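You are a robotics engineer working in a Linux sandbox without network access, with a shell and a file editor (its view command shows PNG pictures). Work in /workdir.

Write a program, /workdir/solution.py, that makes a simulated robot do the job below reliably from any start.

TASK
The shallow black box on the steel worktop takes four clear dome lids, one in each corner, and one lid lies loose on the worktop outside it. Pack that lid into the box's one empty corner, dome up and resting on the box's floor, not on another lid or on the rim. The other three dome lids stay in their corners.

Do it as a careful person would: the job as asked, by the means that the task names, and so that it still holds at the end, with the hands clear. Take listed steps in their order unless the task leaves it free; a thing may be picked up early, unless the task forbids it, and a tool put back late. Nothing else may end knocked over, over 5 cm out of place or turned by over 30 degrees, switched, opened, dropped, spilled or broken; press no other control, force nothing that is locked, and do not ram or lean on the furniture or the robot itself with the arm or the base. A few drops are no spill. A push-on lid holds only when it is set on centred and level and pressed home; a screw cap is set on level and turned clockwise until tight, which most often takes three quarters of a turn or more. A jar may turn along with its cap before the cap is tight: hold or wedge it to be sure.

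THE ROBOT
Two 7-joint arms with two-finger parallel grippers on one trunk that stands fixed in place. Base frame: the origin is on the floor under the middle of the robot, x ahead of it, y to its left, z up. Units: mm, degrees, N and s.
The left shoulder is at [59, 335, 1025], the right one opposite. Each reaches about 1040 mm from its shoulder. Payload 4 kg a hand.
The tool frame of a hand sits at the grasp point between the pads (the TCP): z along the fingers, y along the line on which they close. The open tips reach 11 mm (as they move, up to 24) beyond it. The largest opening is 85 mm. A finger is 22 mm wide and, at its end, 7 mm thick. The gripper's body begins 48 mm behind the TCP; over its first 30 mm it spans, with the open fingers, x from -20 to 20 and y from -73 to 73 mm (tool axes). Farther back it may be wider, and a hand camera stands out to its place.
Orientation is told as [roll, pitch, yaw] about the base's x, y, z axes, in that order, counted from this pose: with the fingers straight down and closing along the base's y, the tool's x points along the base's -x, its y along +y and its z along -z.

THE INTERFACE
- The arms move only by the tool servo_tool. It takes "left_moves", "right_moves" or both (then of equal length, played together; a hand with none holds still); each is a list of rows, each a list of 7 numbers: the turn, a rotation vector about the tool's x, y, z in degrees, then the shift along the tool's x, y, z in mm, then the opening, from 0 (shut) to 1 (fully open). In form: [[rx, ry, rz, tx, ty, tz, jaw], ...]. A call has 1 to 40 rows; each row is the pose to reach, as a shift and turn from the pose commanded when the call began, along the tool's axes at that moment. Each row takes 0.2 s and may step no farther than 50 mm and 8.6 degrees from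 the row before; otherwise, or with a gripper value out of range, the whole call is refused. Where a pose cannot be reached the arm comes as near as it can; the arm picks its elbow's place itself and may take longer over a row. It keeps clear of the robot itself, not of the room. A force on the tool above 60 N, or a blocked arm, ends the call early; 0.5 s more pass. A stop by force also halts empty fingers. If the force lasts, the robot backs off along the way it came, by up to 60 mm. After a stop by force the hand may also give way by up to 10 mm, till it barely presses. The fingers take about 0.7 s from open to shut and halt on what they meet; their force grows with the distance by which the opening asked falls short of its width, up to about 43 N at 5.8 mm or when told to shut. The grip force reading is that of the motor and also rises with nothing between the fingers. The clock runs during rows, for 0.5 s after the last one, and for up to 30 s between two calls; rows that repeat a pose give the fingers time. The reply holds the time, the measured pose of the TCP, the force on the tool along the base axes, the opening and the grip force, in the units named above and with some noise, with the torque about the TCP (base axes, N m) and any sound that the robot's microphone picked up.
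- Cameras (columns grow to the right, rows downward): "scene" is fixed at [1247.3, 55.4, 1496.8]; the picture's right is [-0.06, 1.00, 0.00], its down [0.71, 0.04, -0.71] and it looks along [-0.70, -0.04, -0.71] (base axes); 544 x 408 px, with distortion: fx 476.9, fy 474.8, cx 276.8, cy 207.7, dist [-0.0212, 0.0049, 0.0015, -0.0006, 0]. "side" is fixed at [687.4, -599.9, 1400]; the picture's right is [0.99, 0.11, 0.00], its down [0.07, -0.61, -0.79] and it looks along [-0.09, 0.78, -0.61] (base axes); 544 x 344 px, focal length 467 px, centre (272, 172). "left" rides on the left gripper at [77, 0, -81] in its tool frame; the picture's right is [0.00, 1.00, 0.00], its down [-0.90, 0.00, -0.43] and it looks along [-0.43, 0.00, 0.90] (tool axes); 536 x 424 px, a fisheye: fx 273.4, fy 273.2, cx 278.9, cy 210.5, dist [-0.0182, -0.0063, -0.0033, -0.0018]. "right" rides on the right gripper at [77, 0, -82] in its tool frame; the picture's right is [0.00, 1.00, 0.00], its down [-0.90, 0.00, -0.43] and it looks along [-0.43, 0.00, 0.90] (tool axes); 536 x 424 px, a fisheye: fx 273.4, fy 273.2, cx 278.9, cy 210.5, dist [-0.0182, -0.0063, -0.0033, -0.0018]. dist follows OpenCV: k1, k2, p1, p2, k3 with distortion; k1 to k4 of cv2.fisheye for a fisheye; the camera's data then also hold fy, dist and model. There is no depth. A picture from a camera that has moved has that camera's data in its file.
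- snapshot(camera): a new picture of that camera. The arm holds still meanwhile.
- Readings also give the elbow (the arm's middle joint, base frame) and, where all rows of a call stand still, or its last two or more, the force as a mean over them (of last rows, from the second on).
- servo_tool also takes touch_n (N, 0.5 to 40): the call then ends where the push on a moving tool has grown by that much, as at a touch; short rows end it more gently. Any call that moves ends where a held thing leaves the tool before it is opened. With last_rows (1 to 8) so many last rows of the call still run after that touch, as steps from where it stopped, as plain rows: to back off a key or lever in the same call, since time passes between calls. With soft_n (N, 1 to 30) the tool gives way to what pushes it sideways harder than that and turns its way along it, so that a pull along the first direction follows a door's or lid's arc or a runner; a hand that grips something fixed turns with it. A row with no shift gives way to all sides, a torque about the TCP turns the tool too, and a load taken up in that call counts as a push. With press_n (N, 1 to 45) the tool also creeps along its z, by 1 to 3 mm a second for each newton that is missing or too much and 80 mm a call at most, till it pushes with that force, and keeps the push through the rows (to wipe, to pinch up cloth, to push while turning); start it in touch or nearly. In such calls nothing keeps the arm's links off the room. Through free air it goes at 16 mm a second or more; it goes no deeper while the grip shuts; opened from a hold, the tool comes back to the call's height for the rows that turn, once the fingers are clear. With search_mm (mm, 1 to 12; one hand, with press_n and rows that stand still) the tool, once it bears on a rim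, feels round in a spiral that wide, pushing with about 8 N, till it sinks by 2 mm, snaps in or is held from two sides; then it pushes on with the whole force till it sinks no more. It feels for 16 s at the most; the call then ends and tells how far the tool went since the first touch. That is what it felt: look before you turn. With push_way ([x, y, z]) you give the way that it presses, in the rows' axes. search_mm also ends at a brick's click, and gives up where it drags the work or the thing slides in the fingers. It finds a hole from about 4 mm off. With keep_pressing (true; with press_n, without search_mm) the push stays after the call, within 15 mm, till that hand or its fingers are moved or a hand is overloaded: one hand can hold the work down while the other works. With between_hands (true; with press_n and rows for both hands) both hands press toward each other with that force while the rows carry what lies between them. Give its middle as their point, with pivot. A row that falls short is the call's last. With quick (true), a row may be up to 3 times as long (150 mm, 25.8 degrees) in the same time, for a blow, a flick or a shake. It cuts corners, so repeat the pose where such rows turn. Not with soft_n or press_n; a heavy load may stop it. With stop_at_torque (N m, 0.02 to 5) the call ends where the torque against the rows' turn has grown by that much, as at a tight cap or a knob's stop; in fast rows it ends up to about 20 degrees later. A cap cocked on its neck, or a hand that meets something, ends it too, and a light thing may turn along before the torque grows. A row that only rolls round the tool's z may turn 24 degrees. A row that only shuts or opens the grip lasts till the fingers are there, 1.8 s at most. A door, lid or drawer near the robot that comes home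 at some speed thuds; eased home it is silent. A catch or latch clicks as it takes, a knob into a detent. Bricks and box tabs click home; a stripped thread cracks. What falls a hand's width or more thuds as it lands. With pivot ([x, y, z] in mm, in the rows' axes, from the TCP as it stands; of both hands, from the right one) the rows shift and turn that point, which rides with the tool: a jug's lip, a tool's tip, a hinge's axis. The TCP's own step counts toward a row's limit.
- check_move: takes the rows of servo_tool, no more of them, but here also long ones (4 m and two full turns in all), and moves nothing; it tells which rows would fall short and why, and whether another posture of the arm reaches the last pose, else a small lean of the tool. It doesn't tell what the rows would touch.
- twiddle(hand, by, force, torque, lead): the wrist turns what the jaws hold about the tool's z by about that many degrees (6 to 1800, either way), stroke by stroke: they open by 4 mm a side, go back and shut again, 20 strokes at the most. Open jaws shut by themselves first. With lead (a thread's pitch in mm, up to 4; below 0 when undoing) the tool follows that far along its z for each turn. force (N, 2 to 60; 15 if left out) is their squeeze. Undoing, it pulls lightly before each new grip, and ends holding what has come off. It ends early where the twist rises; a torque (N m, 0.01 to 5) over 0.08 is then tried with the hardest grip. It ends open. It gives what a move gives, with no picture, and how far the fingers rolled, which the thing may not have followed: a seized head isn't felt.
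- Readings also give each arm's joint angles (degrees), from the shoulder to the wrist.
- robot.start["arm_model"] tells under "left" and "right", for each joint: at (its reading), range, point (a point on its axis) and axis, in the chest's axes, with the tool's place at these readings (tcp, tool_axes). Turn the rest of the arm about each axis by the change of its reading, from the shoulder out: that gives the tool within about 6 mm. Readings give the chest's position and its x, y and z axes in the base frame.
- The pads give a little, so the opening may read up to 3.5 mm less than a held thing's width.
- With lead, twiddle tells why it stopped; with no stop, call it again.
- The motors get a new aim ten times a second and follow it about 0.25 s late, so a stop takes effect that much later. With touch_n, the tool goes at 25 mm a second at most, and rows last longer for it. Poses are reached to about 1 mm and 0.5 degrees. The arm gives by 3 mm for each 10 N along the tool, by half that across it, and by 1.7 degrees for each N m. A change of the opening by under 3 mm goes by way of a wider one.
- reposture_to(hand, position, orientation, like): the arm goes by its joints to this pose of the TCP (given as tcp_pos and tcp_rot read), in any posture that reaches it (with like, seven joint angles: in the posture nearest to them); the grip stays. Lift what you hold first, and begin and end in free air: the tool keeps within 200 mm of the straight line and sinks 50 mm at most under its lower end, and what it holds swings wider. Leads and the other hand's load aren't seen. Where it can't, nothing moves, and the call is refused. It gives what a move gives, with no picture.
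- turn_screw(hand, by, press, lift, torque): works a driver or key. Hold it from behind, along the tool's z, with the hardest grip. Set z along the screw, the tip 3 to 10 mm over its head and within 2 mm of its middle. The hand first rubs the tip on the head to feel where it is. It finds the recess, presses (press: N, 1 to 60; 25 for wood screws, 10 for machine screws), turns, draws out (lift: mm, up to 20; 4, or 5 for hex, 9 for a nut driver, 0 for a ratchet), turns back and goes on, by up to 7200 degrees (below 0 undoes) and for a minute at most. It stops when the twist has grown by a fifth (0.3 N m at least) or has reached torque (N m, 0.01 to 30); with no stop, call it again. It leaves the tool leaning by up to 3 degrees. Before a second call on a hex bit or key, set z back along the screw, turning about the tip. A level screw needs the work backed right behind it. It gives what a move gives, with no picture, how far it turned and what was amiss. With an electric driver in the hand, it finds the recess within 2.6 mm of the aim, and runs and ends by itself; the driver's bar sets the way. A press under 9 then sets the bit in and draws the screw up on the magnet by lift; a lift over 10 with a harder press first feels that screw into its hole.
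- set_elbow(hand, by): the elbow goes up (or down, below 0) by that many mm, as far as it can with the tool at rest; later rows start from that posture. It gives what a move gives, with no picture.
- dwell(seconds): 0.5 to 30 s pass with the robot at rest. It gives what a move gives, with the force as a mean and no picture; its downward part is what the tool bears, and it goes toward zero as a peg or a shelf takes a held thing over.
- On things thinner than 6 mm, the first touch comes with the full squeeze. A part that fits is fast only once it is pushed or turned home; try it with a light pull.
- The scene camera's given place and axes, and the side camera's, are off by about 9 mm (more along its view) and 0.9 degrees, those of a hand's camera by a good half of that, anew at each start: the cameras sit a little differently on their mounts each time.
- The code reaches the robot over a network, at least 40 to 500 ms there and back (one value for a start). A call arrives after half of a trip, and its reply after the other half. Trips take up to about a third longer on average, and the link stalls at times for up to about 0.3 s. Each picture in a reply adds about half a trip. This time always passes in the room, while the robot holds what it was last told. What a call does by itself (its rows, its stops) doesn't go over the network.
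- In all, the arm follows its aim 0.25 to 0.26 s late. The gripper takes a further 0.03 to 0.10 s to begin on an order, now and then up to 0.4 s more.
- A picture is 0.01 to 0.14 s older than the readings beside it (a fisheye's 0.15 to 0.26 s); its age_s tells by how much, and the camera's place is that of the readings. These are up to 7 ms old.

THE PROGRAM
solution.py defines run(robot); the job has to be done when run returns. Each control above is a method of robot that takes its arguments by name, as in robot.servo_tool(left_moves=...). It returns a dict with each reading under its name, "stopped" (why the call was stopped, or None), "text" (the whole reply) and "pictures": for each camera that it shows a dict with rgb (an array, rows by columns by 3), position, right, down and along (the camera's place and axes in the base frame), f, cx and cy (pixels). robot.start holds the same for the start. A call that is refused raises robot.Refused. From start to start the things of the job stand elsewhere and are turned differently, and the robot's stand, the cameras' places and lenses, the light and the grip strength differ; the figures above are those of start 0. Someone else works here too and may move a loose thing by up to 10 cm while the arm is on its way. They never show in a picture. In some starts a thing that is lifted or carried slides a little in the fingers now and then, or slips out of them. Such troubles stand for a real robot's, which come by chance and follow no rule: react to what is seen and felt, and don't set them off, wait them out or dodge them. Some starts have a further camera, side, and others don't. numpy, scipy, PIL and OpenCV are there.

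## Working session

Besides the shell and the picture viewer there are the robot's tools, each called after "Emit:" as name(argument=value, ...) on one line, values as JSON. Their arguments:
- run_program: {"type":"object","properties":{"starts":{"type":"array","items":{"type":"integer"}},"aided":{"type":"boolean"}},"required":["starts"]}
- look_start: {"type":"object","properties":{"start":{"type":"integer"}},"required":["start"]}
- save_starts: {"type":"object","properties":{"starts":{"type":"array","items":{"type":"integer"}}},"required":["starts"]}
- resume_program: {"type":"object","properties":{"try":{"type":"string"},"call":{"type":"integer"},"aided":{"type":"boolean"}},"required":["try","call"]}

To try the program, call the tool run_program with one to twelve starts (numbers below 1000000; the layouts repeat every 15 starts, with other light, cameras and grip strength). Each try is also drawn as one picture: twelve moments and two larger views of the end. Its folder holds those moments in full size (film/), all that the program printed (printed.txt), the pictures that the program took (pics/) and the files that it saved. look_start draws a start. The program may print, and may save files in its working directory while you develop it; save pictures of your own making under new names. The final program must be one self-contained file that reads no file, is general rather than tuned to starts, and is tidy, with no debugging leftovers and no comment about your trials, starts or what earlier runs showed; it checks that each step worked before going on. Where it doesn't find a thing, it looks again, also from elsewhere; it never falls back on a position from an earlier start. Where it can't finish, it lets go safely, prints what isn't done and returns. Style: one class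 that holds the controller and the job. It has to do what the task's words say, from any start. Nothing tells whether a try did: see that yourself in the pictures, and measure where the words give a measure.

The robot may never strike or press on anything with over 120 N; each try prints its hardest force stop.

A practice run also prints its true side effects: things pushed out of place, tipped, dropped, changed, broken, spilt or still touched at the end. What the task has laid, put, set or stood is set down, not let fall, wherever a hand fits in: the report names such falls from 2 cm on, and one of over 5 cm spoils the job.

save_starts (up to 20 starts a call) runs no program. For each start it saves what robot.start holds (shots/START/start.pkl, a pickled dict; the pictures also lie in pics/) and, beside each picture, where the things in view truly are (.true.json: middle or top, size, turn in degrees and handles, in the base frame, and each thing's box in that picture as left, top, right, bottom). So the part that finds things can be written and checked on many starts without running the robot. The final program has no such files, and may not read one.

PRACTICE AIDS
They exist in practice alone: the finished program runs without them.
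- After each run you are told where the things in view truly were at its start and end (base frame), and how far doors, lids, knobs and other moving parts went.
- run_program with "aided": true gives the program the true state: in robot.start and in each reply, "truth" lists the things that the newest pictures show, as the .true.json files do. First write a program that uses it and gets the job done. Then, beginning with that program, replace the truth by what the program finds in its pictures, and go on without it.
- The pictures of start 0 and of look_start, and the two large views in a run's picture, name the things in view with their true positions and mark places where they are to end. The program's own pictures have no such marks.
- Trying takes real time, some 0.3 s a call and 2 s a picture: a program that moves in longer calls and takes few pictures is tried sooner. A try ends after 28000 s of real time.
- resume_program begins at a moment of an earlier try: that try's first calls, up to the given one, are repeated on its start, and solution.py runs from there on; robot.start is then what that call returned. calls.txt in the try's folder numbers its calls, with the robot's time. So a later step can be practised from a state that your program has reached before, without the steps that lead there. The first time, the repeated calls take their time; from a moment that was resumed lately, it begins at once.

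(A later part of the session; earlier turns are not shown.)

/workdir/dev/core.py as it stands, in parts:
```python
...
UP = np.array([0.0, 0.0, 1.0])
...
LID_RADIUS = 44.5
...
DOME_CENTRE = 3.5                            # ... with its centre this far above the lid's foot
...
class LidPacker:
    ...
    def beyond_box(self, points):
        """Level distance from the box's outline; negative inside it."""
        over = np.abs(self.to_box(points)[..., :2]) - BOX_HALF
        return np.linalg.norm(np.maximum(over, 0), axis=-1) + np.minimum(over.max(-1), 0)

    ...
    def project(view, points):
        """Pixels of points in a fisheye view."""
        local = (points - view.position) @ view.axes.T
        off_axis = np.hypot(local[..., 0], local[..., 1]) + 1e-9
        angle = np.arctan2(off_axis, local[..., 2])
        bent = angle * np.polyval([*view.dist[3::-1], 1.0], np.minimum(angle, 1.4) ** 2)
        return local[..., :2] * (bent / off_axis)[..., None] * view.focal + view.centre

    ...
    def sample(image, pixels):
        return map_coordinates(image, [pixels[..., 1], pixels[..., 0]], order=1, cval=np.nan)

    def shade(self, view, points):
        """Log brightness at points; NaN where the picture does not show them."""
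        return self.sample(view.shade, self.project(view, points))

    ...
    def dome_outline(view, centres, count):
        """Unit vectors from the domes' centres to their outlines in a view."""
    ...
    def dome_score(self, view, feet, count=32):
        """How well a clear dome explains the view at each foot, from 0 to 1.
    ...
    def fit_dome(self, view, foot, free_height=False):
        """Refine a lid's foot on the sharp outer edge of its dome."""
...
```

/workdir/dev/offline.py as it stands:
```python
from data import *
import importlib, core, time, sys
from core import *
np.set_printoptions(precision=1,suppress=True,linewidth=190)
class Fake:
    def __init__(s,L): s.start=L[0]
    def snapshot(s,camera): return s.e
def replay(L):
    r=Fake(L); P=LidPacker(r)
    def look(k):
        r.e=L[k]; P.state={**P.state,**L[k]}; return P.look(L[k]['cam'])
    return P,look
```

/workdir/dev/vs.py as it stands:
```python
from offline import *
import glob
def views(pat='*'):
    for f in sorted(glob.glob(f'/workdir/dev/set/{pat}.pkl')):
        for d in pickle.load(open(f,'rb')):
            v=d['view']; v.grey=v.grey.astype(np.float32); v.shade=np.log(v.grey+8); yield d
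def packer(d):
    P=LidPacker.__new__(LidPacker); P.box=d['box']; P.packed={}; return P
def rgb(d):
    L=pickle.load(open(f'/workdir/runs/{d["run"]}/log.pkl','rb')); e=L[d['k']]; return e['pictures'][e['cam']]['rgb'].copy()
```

View /workdir/viz/a.png

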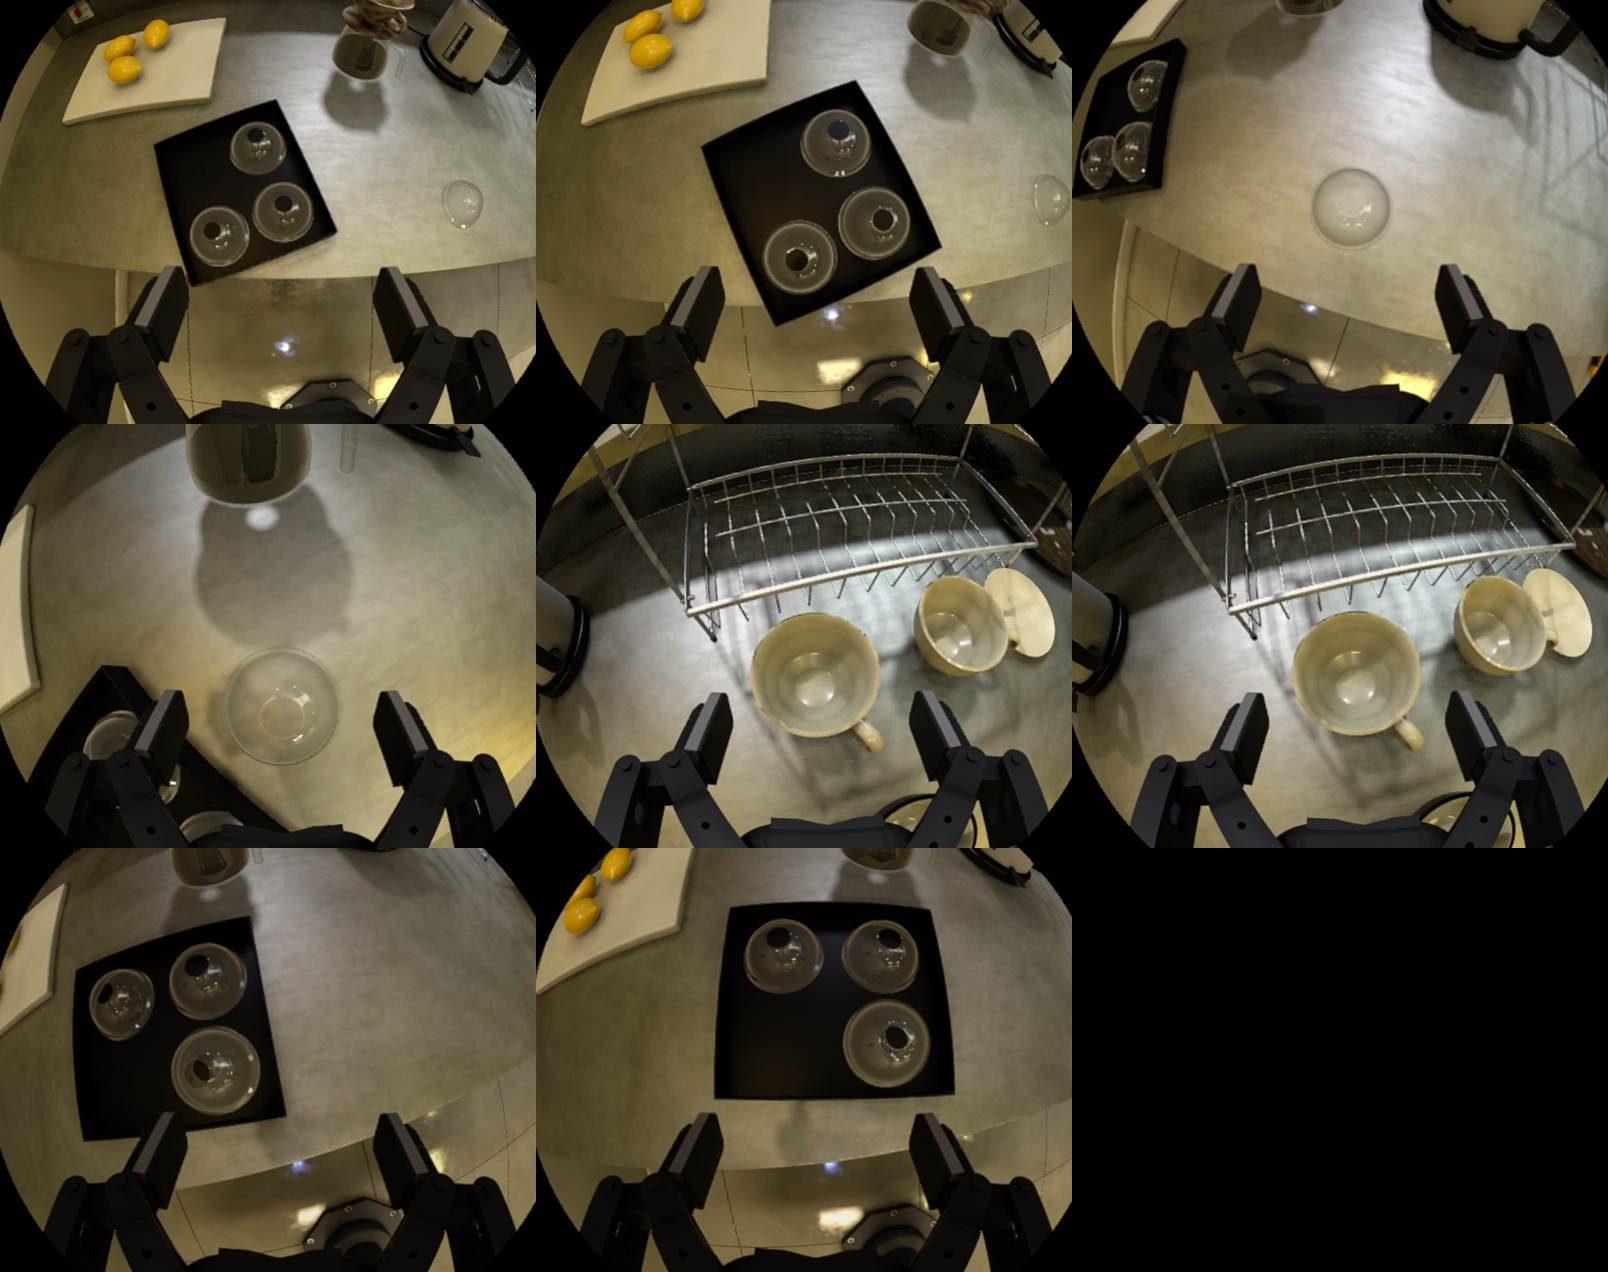

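```bash
cd /workdir/dev; cat > q2.py <<'E'
from vs import *
d=[d for d in views('017_start13') if d['k']==9][0]
P=packer(d); v=d['view']
f=P.fit_dome(v,[900,129,800]); print(f, P.dome_score(v,f[None]))
c=(f+3.5*UP)[None]; sp=P.dome_outline(v,c,32)
R=np.arange(26,52,1.5)
S=np.array([P.shade(v,c[:,None]+r*sp)[0] for r in R]); S-=S[-2]
print('      ',R)
for k in range(32): print(f'{k:2d} {sp[0,k,2]:.2f}',np.round(np.nan_to_num(S[:,k],nan=9)*100).astype(int))
import json,glob
for s in range(20):
    fs=glob.glob(f'/workdir/runs/0*_start{s}/log.pkl')
    for f in sorted(fs)[::-1]:
        L=pickle.load(open(f,'rb'))
        if 'truth' in L[0]:
            T=L[0]['truth']; print(s,[t['centre'] for t in T if t['name']=='dome lid' and t['foot_top_z'][0]==800],[(t['centre'],t['yaw']) for t in T if t['name']=='lid caddy']); break
E
python3 q2.py
```

```text
[899.1 129.2 800. ] [0.3]
       [26.  27.5 29.  30.5 32.  33.5 35.  36.5 38.  39.5 41.  42.5 44.  45.5 47.  48.5 50.  51.5]
 0 0.26 [ 4  3  2  0 -2 -3 -5 -5  3  0 -3 -4 -4 -7 -9 -7  0  6]
 1 0.28 [  5   4   3   1  -3  -6 -10  -9   2  -4 -12 -12 -13 -12 -11  -7   0   7]
 2 0.30 [ 5  4  1 -2 -5 -7 -7 -5  5 -6 -8 -6 -7 -8 -5 -2  0  4]
 3 0.32 [ -6  -7  -7  -6  -5  -4  -4  -6  -2 -15  -6   3   1   0   1   1   0  -3]
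 4 0.33 [ -6  -7  -7  -4  -2  -1  -3  -6  -3 -13  -6   3   3   2   1   1   0  -1]
 5 0.34 [ -6  -9 -13 -14 -13 -12 -11 -10  -5 -13  -5   5   6   5   3   1   0  -1]
 6 0.34 [  6   3  -2  -5  -7  -9 -12 -12  -2  -8 -11  -5  -4  -3  -2  -1   0   1]
 7 0.34 [ -4  -4  -6  -6  -9 -12 -13 -13  -5  -7 -12  -4  -4  -4  -3  -1   0   0]
 8 0.34 [  5  -4 -12 -13 -15 -15 -17 -19 -14 -18 -20  -8  -8  -7  -5  -3   0   1]
 9 0.32 [  1  -5 -12 -15 -16 -16 -18 -20 -16 -17 -19  -3  -2  -2  -1  -1   0   2]
10 0.31 [ -8  -9 -13 -15 -17 -19 -19 -20 -19 -19 -21  -6  -3  -2  -2  -1   0   1]
11 0.29 [ -1  -5 -15 -17 -18 -18 -20 -22 -21 -22 -19  -7  -2   0   1   1   0   0]
12 0.26 [-17 -17 -15 -15 -15 -18 -20 -23 -23 -24 -18  -9  -3  -2  -1   0   0   1]
13 0.24 [-15 -13 -13 -13 -14 -14 -17 -21 -23 -24 -14  -8  -1   1   1   1   0  -2]
14 0.21 [-14 -15 -13 -13 -14 -16 -20 -22 -24 -23 -14  -9  -4  -1  -1   0   0   1]
15 0.18 [-14 -13 -10 -11 -14 -16 -18 -20 -22 -23 -13  -5  -2   1   0   0   0   0]
16 0.16 [-12 -12 -11 -12 -13 -16 -20 -23 -26 -25 -17 -11  -8  -3  -2  -1   0   0]
17 0.13 [-14 -14 -11 -12 -13 -15 -19 -22 -25 -25 -18  -9  -5   1   1   1   0  -1]
18 0.11 [-16 -16 -15 -15 -18 -19 -21 -24 -26 -28 -22  -9  -6  -1   0   0   0   0]
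19 0.09 [-17 -18 -16 -16 -18 -20 -22 -25 -27 -28 -21  -6  -9  -2   2   1   0   0]
20 0.08 [ -5  -3  -4  -4  -5  -6  -9 -12 -15 -18  -9   5   0   0   6   3   0  -2]
21 0.07 [11 11 12 12  9  6  4  0 -4 -8 -2  8  2  0  0 -1  0  1]
22 0.07 [14 12 12 11 10  9  7  2 -2 -6 -6  0 -6 -5  0  0  0 -1]
23 0.07 [ 9  9 11 10  9  7  3 -1 -6 -9 -4  5  1  0  3  1  0  0]
24 0.08 [  6   5   4   3   1  -1  -4  -7 -10 -11  -2   9   6   7   8   4   0  -4]
25 0.09 [ -5  -7  -8  -9 -11 -15 -19 -23 -26 -26 -17  -8 -11  -4  -1  -1   0   0]
26 0.11 [ -6  -9 -11 -13 -16 -20 -25 -29 -32 -28 -24 -20 -14  -5  -2   0   0  -1]
27 0.13 [-13 -15 -17 -20 -24 -28 -32 -34 -32 -25 -25 -28 -19 -10  -5  -1   0   1]
28 0.15 [-16 -16 -14 -15 -18 -22 -26 -27 -24 -16 -15 -13  -7  -4  -2  -1   0   0]
29 0.18 [13  9  7  4  2  0 -1 -2  2  9  4  0 -1 -2 -3 -3  0  7]
30 0.20 [21 17 15 13  9  6  2  0  7 11  8  6  5  2  0 -3  0  6]
31 0.23 [18 16 16 14 12  8  6  5 12 14  9  7  6  4  2  1  0  3]
0 [[820.0, -122.0, 822.0]] [([802.0, 164.0, 818.0], 2.0)]
1 [[808.0, -329.0, 822.0]] [([852.0, 292.0, 818.0], -102.0)]
2 [[803.0, -130.0, 822.0]] [([773.0, 253.0, 818.0], -176.0)]
3 [[766.0, -25.0, 822.0]] [([808.0, 373.0, 818.0], 120.0)]
4 [[777.0, -207.0, 822.0]] [([792.0, 77.0, 818.0], 7.0)]
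5 [[853.0, -204.0, 822.0]] [([901.0, 291.0, 818.0], -11.0)]
6 [[829.0, -258.0, 822.0]] [([903.0, 309.0, 818.0], 6.0)]
7 [[797.0, -180.0, 822.0]] [([866.0, 116.0, 818.0], 95.0)]
8 [[801.0, -279.0, 822.0]] [([823.0, -28.0, 818.0], 7.0)]
9 [[840.0, -368.0, 822.0]] [([888.0, 62.0, 818.0], 124.0)]
10 [[931.0, -135.0, 822.0]] [([829.0, 334.0, 818.0], 123.0)]
11 [[777.0, -5.0, 822.0]] [([837.0, 239.0, 818.0], -172.0)]
12 [[802.0, 63.0, 822.0]] [([832.0, 321.0, 818.0], 94.0)]
13 [[812.0, -91.0, 822.0]] [([830.0, 290.0, 818.0], -159.0)]
14 [[785.0, -311.0, 822.0]] [([871.0, 220.0, 818.0], -96.0)]
15 [[820.0, -122.0, 822.0]] [([802.0, 164.0, 818.0], 2.0)]
17 [[803.0, -130.0, 822.0]] [([773.0, 253.0, 818.0], -176.0)]
18 [[766.0, -25.0, 822.0]] [([808.0, 373.0, 818.0], 120.0)]
19 [[777.0, -207.0, 822.0]] [([792.0, 77.0, 818.0], 6.0)]
```

```bash
cd /workdir/dev; cat > q3.py <<'E'
from vs import *
from multiprocessing import Pool
from scipy.ndimage import maximum_filter
def tensor(v,sig):
    s=v.shade; gy,gx=np.gradient(s)
    ok=np.isfinite(gx)&np.isfinite(gy); gx=np.where(ok,gx,0); gy=np.where(ok,gy,0)
    m=np.hypot(gx,gy); w=1/(m+0.012)**2*ok   # saturating
    B=lambda a: np.where(ok,cv2.GaussianBlur((a*w).astype(np.float32),(0,0),sig),np.nan)
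    return B(gx*gx-gy*gy),B(2*gx*gy)
def ring(P,v,T,feet,count=32,r=40.8):
    c=feet+DOME_CENTRE*UP; sp=P.dome_outline(v,c,count)
    px=P.project(v,c[:,None]+r*sp); t=np.roll(px,1,1)-np.roll(px,-1,1); t/=np.linalg.norm(t,axis=-1,keepdims=True)
    f=-(P.sample(T[0],px)*(t[...,0]**2-t[...,1]**2)+P.sample(T[1],px)*2*t[...,0]*t[...,1])
    return np.nansum(f,1)/np.maximum(np.isfinite(f).sum(1),0.7*count)
def feats(P,v,f,count=64):
    c=(f+DOME_CENTRE*UP)[None]; sp=P.dome_outline(v,c,count)
    return np.array([P.shade(v,c[:,None]+r*sp)[0] for r in np.arange(16,56,1.0)]).astype(np.float16),sp[0,:,2]
def one(fn):
    out=[]
    for d in views(fn):
        P=packer(d); v=d['view']; T=tensor(v,1.2)
        xs=np.arange(620,1100,4.);ys=np.arange(max(-700,v.position[1]-480),min(700,v.position[1]+480),4.)
        feet=np.array(list(product(xs,ys,[800.])))
        ok=P.beyond_box(feet)>LID_RADIUS-8
        ok&=np.isfinite(P.shade(v,feet+20*UP))
        if ok.sum()<10: continue
        C=[]
        for fun in (lambda F:P.dome_score(v,F,24),lambda F:ring(P,v,T,F,24)):
            s=np.full(len(feet),-1.); s[ok]=np.concatenate([fun(p) for p in np.array_split(feet[ok],ok.sum()//4000+1)])
            S=s.reshape(len(xs),-1); pk=np.flatnonzero((maximum_filter(S,9)==S).ravel()&(s>0)); pk=pk[np.argsort(-s[pk])][:6]
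            C+=[(len(C)>=6,k,feet[i],s[i]) for k,i in enumerate(pk)]
        L=[t for t in d['lids'] if t['foot_top_z'][0]<803 and P.beyond_box(np.array(t['centre']))>0]
        rec=dict(run=d['run'],k=d['k'],pos=v.position,op=d['op'],L=L,C=[],vis=[])
        for t in L:
            f=np.array([*t['centre'][:2],800.]); S,_=feats(P,v,f); rec['vis'].append(np.isfinite(S[26]).mean())
        for kind,k,f,s in C:
            g=P.fit_dome(v,f)
            rec['C'].append(dict(kind=kind,rank=k,f=f,s=s,g=g,band=P.dome_score(v,g[None])[0],ring=ring(P,v,T,g[None],64)[0],prof=feats(P,v,g)))
        out.append(rec)
    return out
if __name__=='__main__':
    import os
    with Pool(2) as p: R=sum(p.map(one,[f[:-4] for f in sorted(os.listdir('set'))],1),[])
    pickle.dump(R,open('q3.pkl','wb')); print(len(R))
E
time python3 q3.py
```

```text
615
real	7m46.299s
user	14m16.190s
sys	0m17.644s
```

```bash
cd /workdir/dev; cat > q4.py <<'E'
import pickle,numpy as np
np.set_printoptions(precision=2,suppress=True,linewidth=200)
R=pickle.load(open('q3.pkl','rb'))
TP=[];FP=[];miss=[]
for r in R:
    if r['op']<84: continue
    ups=[(t,vis) for t,vis in zip(r['L'],r['vis'])]
    for c in r['C']:
        c['dist']=np.linalg.norm(r['pos']-c['g']); c['run']=(r['run'],r['k'])
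        c['err']=min([np.linalg.norm(c['g'][:2]-t['centre'][:2]) for t in r['L']],default=999)
        if c['err']>30: FP.append(c)
    for t,vis in ups:
        if t['tilt']>0 or vis<0.6: continue
        dist=np.linalg.norm(r['pos']-t['centre'])
        rk=[min([c['rank'] for c in r['C'] if c['kind']==kind and np.linalg.norm(c['g'][:2]-t['centre'][:2])<6+dist/50],default=9) for kind in (0,1)]
        good=[c for c in r['C'] if np.linalg.norm(c['g'][:2]-t['centre'][:2])<6+dist/50]
        b=max(good,key=lambda c:c['ring']) if good else None
        TP.append((dist,rk,b,r['run'],r['k'],vis))
for lo,hi in ((0,170),(170,220),(220,300),(300,420),(420,520),(520,900)):
    T=[t for t in TP if lo<=t[0]<hi]; F=[c for c in FP if lo<=c['dist']<hi]
    print(lo,hi,len(T),'rank band',np.bincount([t[1][0] for t in T],minlength=10),'ring',np.bincount([t[1][1] for t in T],minlength=10))
    for nm,fun in (('band',lambda c:c['band']),('ring',lambda c:c['ring']),('sum',lambda c:c['band']+c['ring'])):
        tp=np.sort([fun(t[2]) for t in T if t[2]]); fp=np.sort([fun(c) for c in F])[::-1]
        print('   ',nm,'tp',tp[:6],np.median(tp).round(2),'fp',fp[:12:2])
print([(t[3],t[4],round(t[0]),t[1],round(t[5],2)) for t in TP if max(t[1])>0 and t[0]<520])
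print([(c['run'],c['g'].round(),round(c['dist']),round(c['band'],2),round(c['ring'],2)) for c in sorted(FP,key=lambda c:-c['band']-c['ring'])[:40:2]])
E
python3 q4.py
```

```text
0 170 100 rank band [96  0  0  0  0  0  0  0  0  4] ring [91  2  0  0  0  0  0  0  0  7]
    band tp [-0.27 -0.19  0.13  0.14  0.21  0.23] 0.67 fp [ 0.09 -0.01 -0.02 -0.04 -0.05 -0.06]
    ring tp [0.39 0.4  0.4  0.42 0.42 0.43] 0.52 fp [0.2  0.19 0.18 0.17 0.15 0.14]
    sum tp [0.21 0.21 0.57 0.6  0.65 0.69] 1.19 fp [ 0.19  0.01  0.   -0.01 -0.04 -0.05]
170 220 76 rank band [72  0  0  0  0  0  0  0  0  4] ring [71  1  0  0  0  0  0  0  0  4]
    band tp [0.29 0.38 0.39 0.49 0.57 0.63] 0.92 fp [0.99 0.87 0.33 0.24 0.22 0.2 ]
    ring tp [0.41 0.41 0.42 0.47 0.48 0.48] 0.57 fp [0.57 0.45 0.29 0.25 0.24 0.24]
    sum tp [0.71 0.87 0.87 1.03 1.06 1.07] 1.44 fp [1.57 1.32 0.47 0.36 0.31 0.28]
220 300 70 rank band [70  0  0  0  0  0  0  0  0  0] ring [70  0  0  0  0  0  0  0  0  0]
    band tp [0.9  0.9  0.96 0.97 0.98 0.99] 1.0 fp [0.74 0.66 0.53 0.38 0.36 0.36]
    ring tp [0.51 0.55 0.56 0.56 0.57 0.58] 0.62 fp [0.4  0.39 0.37 0.35 0.33 0.33]
    sum tp [1.48 1.5  1.51 1.53 1.56 1.56] 1.62 fp [0.92 0.85 0.75 0.73 0.7  0.55]
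300 420 53 rank band [53  0  0  0  0  0  0  0  0  0] ring [51  2  0  0  0  0  0  0  0  0]
    band tp [0.48 0.49 0.52 0.52 0.53 0.53] 0.79 fp [0.63 0.5  0.46 0.46 0.43 0.41]
    ring tp [0.25 0.4  0.4  0.4  0.41 0.42] 0.53 fp [0.5  0.43 0.41 0.4  0.39 0.38]
    sum tp [0.74 0.88 0.92 0.93 0.93 0.97] 1.31 fp [0.79 0.74 0.72 0.67 0.64 0.62]
420 520 56 rank band [38  5  3  5  1  0  0  0  0  4] ring [29  5  7  3  1  2  0  0  0  9]
    band tp [-0.09 -0.04  0.02  0.05  0.07  0.07] 0.39 fp [0.4  0.38 0.31 0.31 0.31 0.3 ]
    ring tp [0.14 0.18 0.2  0.2  0.21 0.22] 0.32 fp [0.5  0.45 0.44 0.43 0.43 0.42]
    sum tp [0.05 0.17 0.24 0.25 0.26 0.33] 0.73 fp [0.75 0.7  0.68 0.6  0.6  0.55]
520 900 33 rank band [16  4  3  0  2  0  0  0  0  8] ring [ 9  3  4  2  3  2  0  0  0 10]
    band tp [-0.11 -0.    0.    0.04  0.05  0.1 ] 0.37 fp [0.45 0.41 0.33 0.3  0.3  0.28]
    ring tp [0.16 0.17 0.21 0.21 0.21 0.21] 0.29 fp [0.45 0.43 0.42 0.42 0.42 0.41]
    sum tp [0.05 0.17 0.21 0.25 0.26 0.32] 0.72 fp [0.57 0.56 0.54 0.51 0.5  0.5 ]
[('005_start2', 4, 165, [9, 9], np.float64(0.94)), ('005_start3', 5, 502, [3, 9], np.float64(0.97)), ('005_start7', 5, 512, [3, 9], np.float64(1.0)), ('006_start10', 2, 439, [1, 0], np.float64(1.0)), ('006_start11', 2, 438, [2, 1], np.float64(1.0)), ('006_start11', 4, 179, [9, 9], np.float64(0.75)), ('006_start12', 2, 481, [2, 9], np.float64(1.0)), ('006_start12', 4, 169, [9, 9], np.float64(0.86)), ('006_start4', 6, 366, [0, 1], np.float64(1.0)), ('006_start8', 4, 177, [9, 9], np.float64(0.81)), ('007_start0', 1, 517, [0, 1], np.float64(1.0)), ('007_start0', 3, 426, [0, 3], np.float64(1.0)), ('008_start2', 3, 501, [0, 4], np.float64(1.0)), ('008_start2', 17, 385, [0, 1], np.float64(1.0)), ('008_start3', 3, 500, [3, 9], np.float64(1.0)), ('008_start5', 5, 200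, [9, 9], np.float64(0.81)), ('008_start6', 15, 119, [0, 9], np.float64(0.73)), ('008_start7', 3, 439, [9, 2], np.float64(1.0)), ('009_start10', 2, 444, [1, 0], np.float64(1.0)), ('009_start11', 2, 441, [1, 2], np.float64(1.0)), ('009_start11', 5, 176, [0, 1], np.float64(1.0)), ('009_start12', 2, 483, [9, 9], np.float64(1.0)), ('009_start12', 8, 114, [0, 9], np.float64(0.8)), ('009_start14', 29, 116, [0, 9], np.float64(0.77)), ('015_start0', 1, 518, [0, 3], np.float64(1.0)), ('015_start0', 3, 427, [0, 3], np.float64(1.0)), ('015_start0', 8, 128, [0, 9], np.float64(0.73)), ('015_start11', 2, 441, [1, 2], np.float64(1.0)), ('015_start12', 2, 485, [0, 9], np.float64(1.0)), ('015_start13', 3, 494, [0, 1], np.float64(1.0)), ('015_start15', 8, 121, [0, 9], np.float64(0.78)), ('015_start17', 3, 503, [0, 9], np.float64(1.0)), ('015_start18', 2, 425, [1, 2], np.float64(1.0)), ('015_start18', 3, 504, [0, 1], np.float64(1.0)), ('015_start3', 3, 500, [3, 9], np.float64(1.0)), ('015_start3', 14, 146, [0, 1], np.float64(1.0)), ('015_start3', 15, 118, [9, 0], np.float64(0.7)), ('015_start3', 21, 120, [9, 0], np.float64(0.72)), ('015_start7', 3, 438, [9, 2], np.float64(1.0)), ('017_start12', 2, 483, [9, 9], np.float64(1.0)), ('017_start12', 5, 183, [9, 9], np.float64(0.83)), ('017_start12', 13, 151, [0, 1], np.float64(1.0)), ('017_start14', 8, 453, [0, 1], np.float64(1.0)), ('017_start2', 3, 501, [0, 5], np.float64(1.0)), ('017_start3', 3, 499, [2, 5], np.float64(1.0)), ('017_start7', 3, 438, [3, 2], np.float64(1.0)), ('017_start7', 6, 499, [4, 2], np.float64(1.0))]
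[(('006_start12', 4), array([797.,  34., 800.]), 180, np.float64(0.99), np.float64(0.57)), (('006_start13', 4), array([ 786., -126.,  800.]), 193, np.float64(0.87), np.float64(0.45)), (('015_start7', 16), array([1013., -595.,  800.]), 294, np.float64(0.74), np.float64(0.17)), (('015_start7', 20), array([1013., -596.,  800.]), 296, np.float64(0.66), np.float64(0.19)), (('017_start5', 43), array([ 882., -533.,  800.]), 295, np.float64(0.36), np.float64(0.4)), (('015_start0', 14), array([982., 386., 800.]), 394, np.float64(0.5), np.float64(0.26)), (('017_start5', 71), array([ 882., -534.,  800.]), 297, np.float64(0.35), np.float64(0.39)), (('017_start5', 71), array([1065., -495.,  800.]), 305, np.float64(0.49), np.float64(0.24)), (('008_start5', 9), array([ 966., -280.,  800.]), 239, np.float64(0.53), np.float64(0.19)), (('017_start5', 43), array([ 884., -535.,  800.]), 295, np.float64(0.31), np.float64(0.39)), (('017_start5', 52), array([712., 131., 800.]), 427, np.float64(0.4), np.float64(0.3)), (('015_start4', 11), array([1111.,   82.,  800.]), 485, np.float64(0.24), np.float64(0.44)), (('017_start5', 91), array([1072., -659.,  800.]), 312, np.float64(0.34), np.float64(0.33)), (('015_start8', 3), array([1101.,  125.,  800.]), 500, np.float64(0.22), np.float64(0.43)), (('017_start5', 43), array([1065., -495.,  800.]), 304, np.float64(0.43), np.float64(0.21)), (('017_start2', 23), array([ 783., -592.,  800.]), 396, np.float64(0.31), np.float64(0.29)), (('017_start14', 4), array([ 879., -653.,  800.]), 451, np.float64(0.29), np.float64(0.31)), (('015_start19', 8), array([ 915., -377.,  800.]), 252, np.float64(0.45), np.float64(0.14)), (('006_start10', 2), array([ 831., -597.,  800.]), 553, np.float64(0.25), np.float64(0.31)), (('008_start5', 6), array([1102., -402.,  800.]),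 429, np.float64(0.38), np.float64(0.17))]
```

```bash
cd /workdir/dev; cat >> q4.py <<'E'
print()
FP=[c for c in FP if c['run'] not in(('006_start12',4),('006_start13',4))]
for w in (1,2,3,5):
  print('w',w)
  for lo,hi in ((0,135),(135,220),(220,300),(300,420),(420,520)):
    T=[t for t in TP if lo<=t[0]<hi]; F=[c for c in FP if lo<=c['dist']<hi]
    fun=lambda c:(c['band']+w*c['ring'])/(1+0.6*w)
    tp=np.sort([fun(t[2]) for t in T if t[2]]); fp=np.sort([fun(c) for c in F])[::-1]
    print('   ',lo,hi,'tp',tp[:5],np.median(tp).round(2),'fp',fp[:10:2])
  n=0;bad=[]
  for r in R:
    for t,vis in zip(r['L'],r['vis']):
        d=np.linalg.norm(r['pos']-t['centre'])
        if t['tilt']==0 and vis>.8 and 300<d<520 and r['op']>84:
            C=[c for c in r['C'] if c['g'][0]<1050]
            b=max(C,key=fun); n+=1
            if b['err']>20: bad.append(round(d))
  print('   survey',n,len(bad),sorted(bad))
E
python3 q4.py | sed -n '/^w 1/,$p'
```

```text
w 1
    0 135 tp [0.13 0.13 0.55 0.57 0.61] 0.69 fp []
    135 220 tp [0.36 0.38 0.41 0.43 0.44] 0.89 fp [0.29 0.23 0.19 0.18 0.16]
    220 300 tp [0.93 0.94 0.94 0.96 0.98] 1.01 fp [0.57 0.53 0.47 0.45 0.44]
    300 420 tp [0.46 0.55 0.58 0.58 0.58] 0.82 fp [0.49 0.46 0.45 0.42 0.4 ]
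    420 520 tp [0.03 0.11 0.15 0.16 0.16] 0.46 fp [0.47 0.44 0.43 0.38 0.37]
   survey 109 6 [441, 441, 483, 483, 502, 512]
w 2
    0 135 tp [0.28 0.31 0.58 0.62 0.63] 0.74 fp []
    135 220 tp [0.46 0.49 0.49 0.51 0.53] 0.89 fp [0.27 0.23 0.2  0.18 0.17]
    220 300 tp [0.91 0.93 0.96 0.97 0.97] 1.02 fp [0.52 0.52 0.49 0.47 0.42]
    300 420 tp [0.45 0.58 0.6  0.6  0.61] 0.83 fp [0.46 0.45 0.44 0.42 0.41]
    420 520 tp [0.08 0.17 0.21 0.21 0.21] 0.47 fp [0.57 0.51 0.45 0.42 0.41]
   survey 109 7 [441, 441, 481, 483, 483, 502, 512]
w 3
    0 135 tp [0.36 0.42 0.6  0.63 0.66] 0.77 fp []
    135 220 tp [0.52 0.53 0.55 0.55 0.59] 0.89 fp [0.26 0.23 0.23 0.2  0.18]
    220 300 tp [0.89 0.93 0.96 0.96 0.97] 1.02 fp [0.55 0.55 0.45 0.44 0.4 ]
    300 420 tp [0.44 0.6  0.61 0.62 0.62] 0.85 fp [0.49 0.48 0.44 0.43 0.42]
    420 520 tp [0.11 0.21 0.23 0.23 0.24] 0.48 fp [0.63 0.56 0.46 0.44 0.44]
   survey 109 7 [441, 441, 481, 483, 483, 502, 512]
w 5
    0 135 tp [0.46 0.53 0.62 0.63 0.68] 0.8 fp []
    135 220 tp [0.58 0.59 0.6  0.61 0.65] 0.89 fp [0.31 0.24 0.24 0.23 0.21]
    220 300 tp [0.88 0.92 0.95 0.95 0.97] 1.02 fp [0.59 0.58 0.46 0.41 0.4 ]
    300 420 tp [0.43 0.62 0.63 0.63 0.64] 0.87 fp [0.6  0.5  0.48 0.48 0.46]
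    420 520 tp [0.15 0.25 0.26 0.26 0.27] 0.49 fp [0.69 0.61 0.52 0.49 0.47]
   survey 109 7 [441, 441, 481, 483, 483, 485, 502]
```

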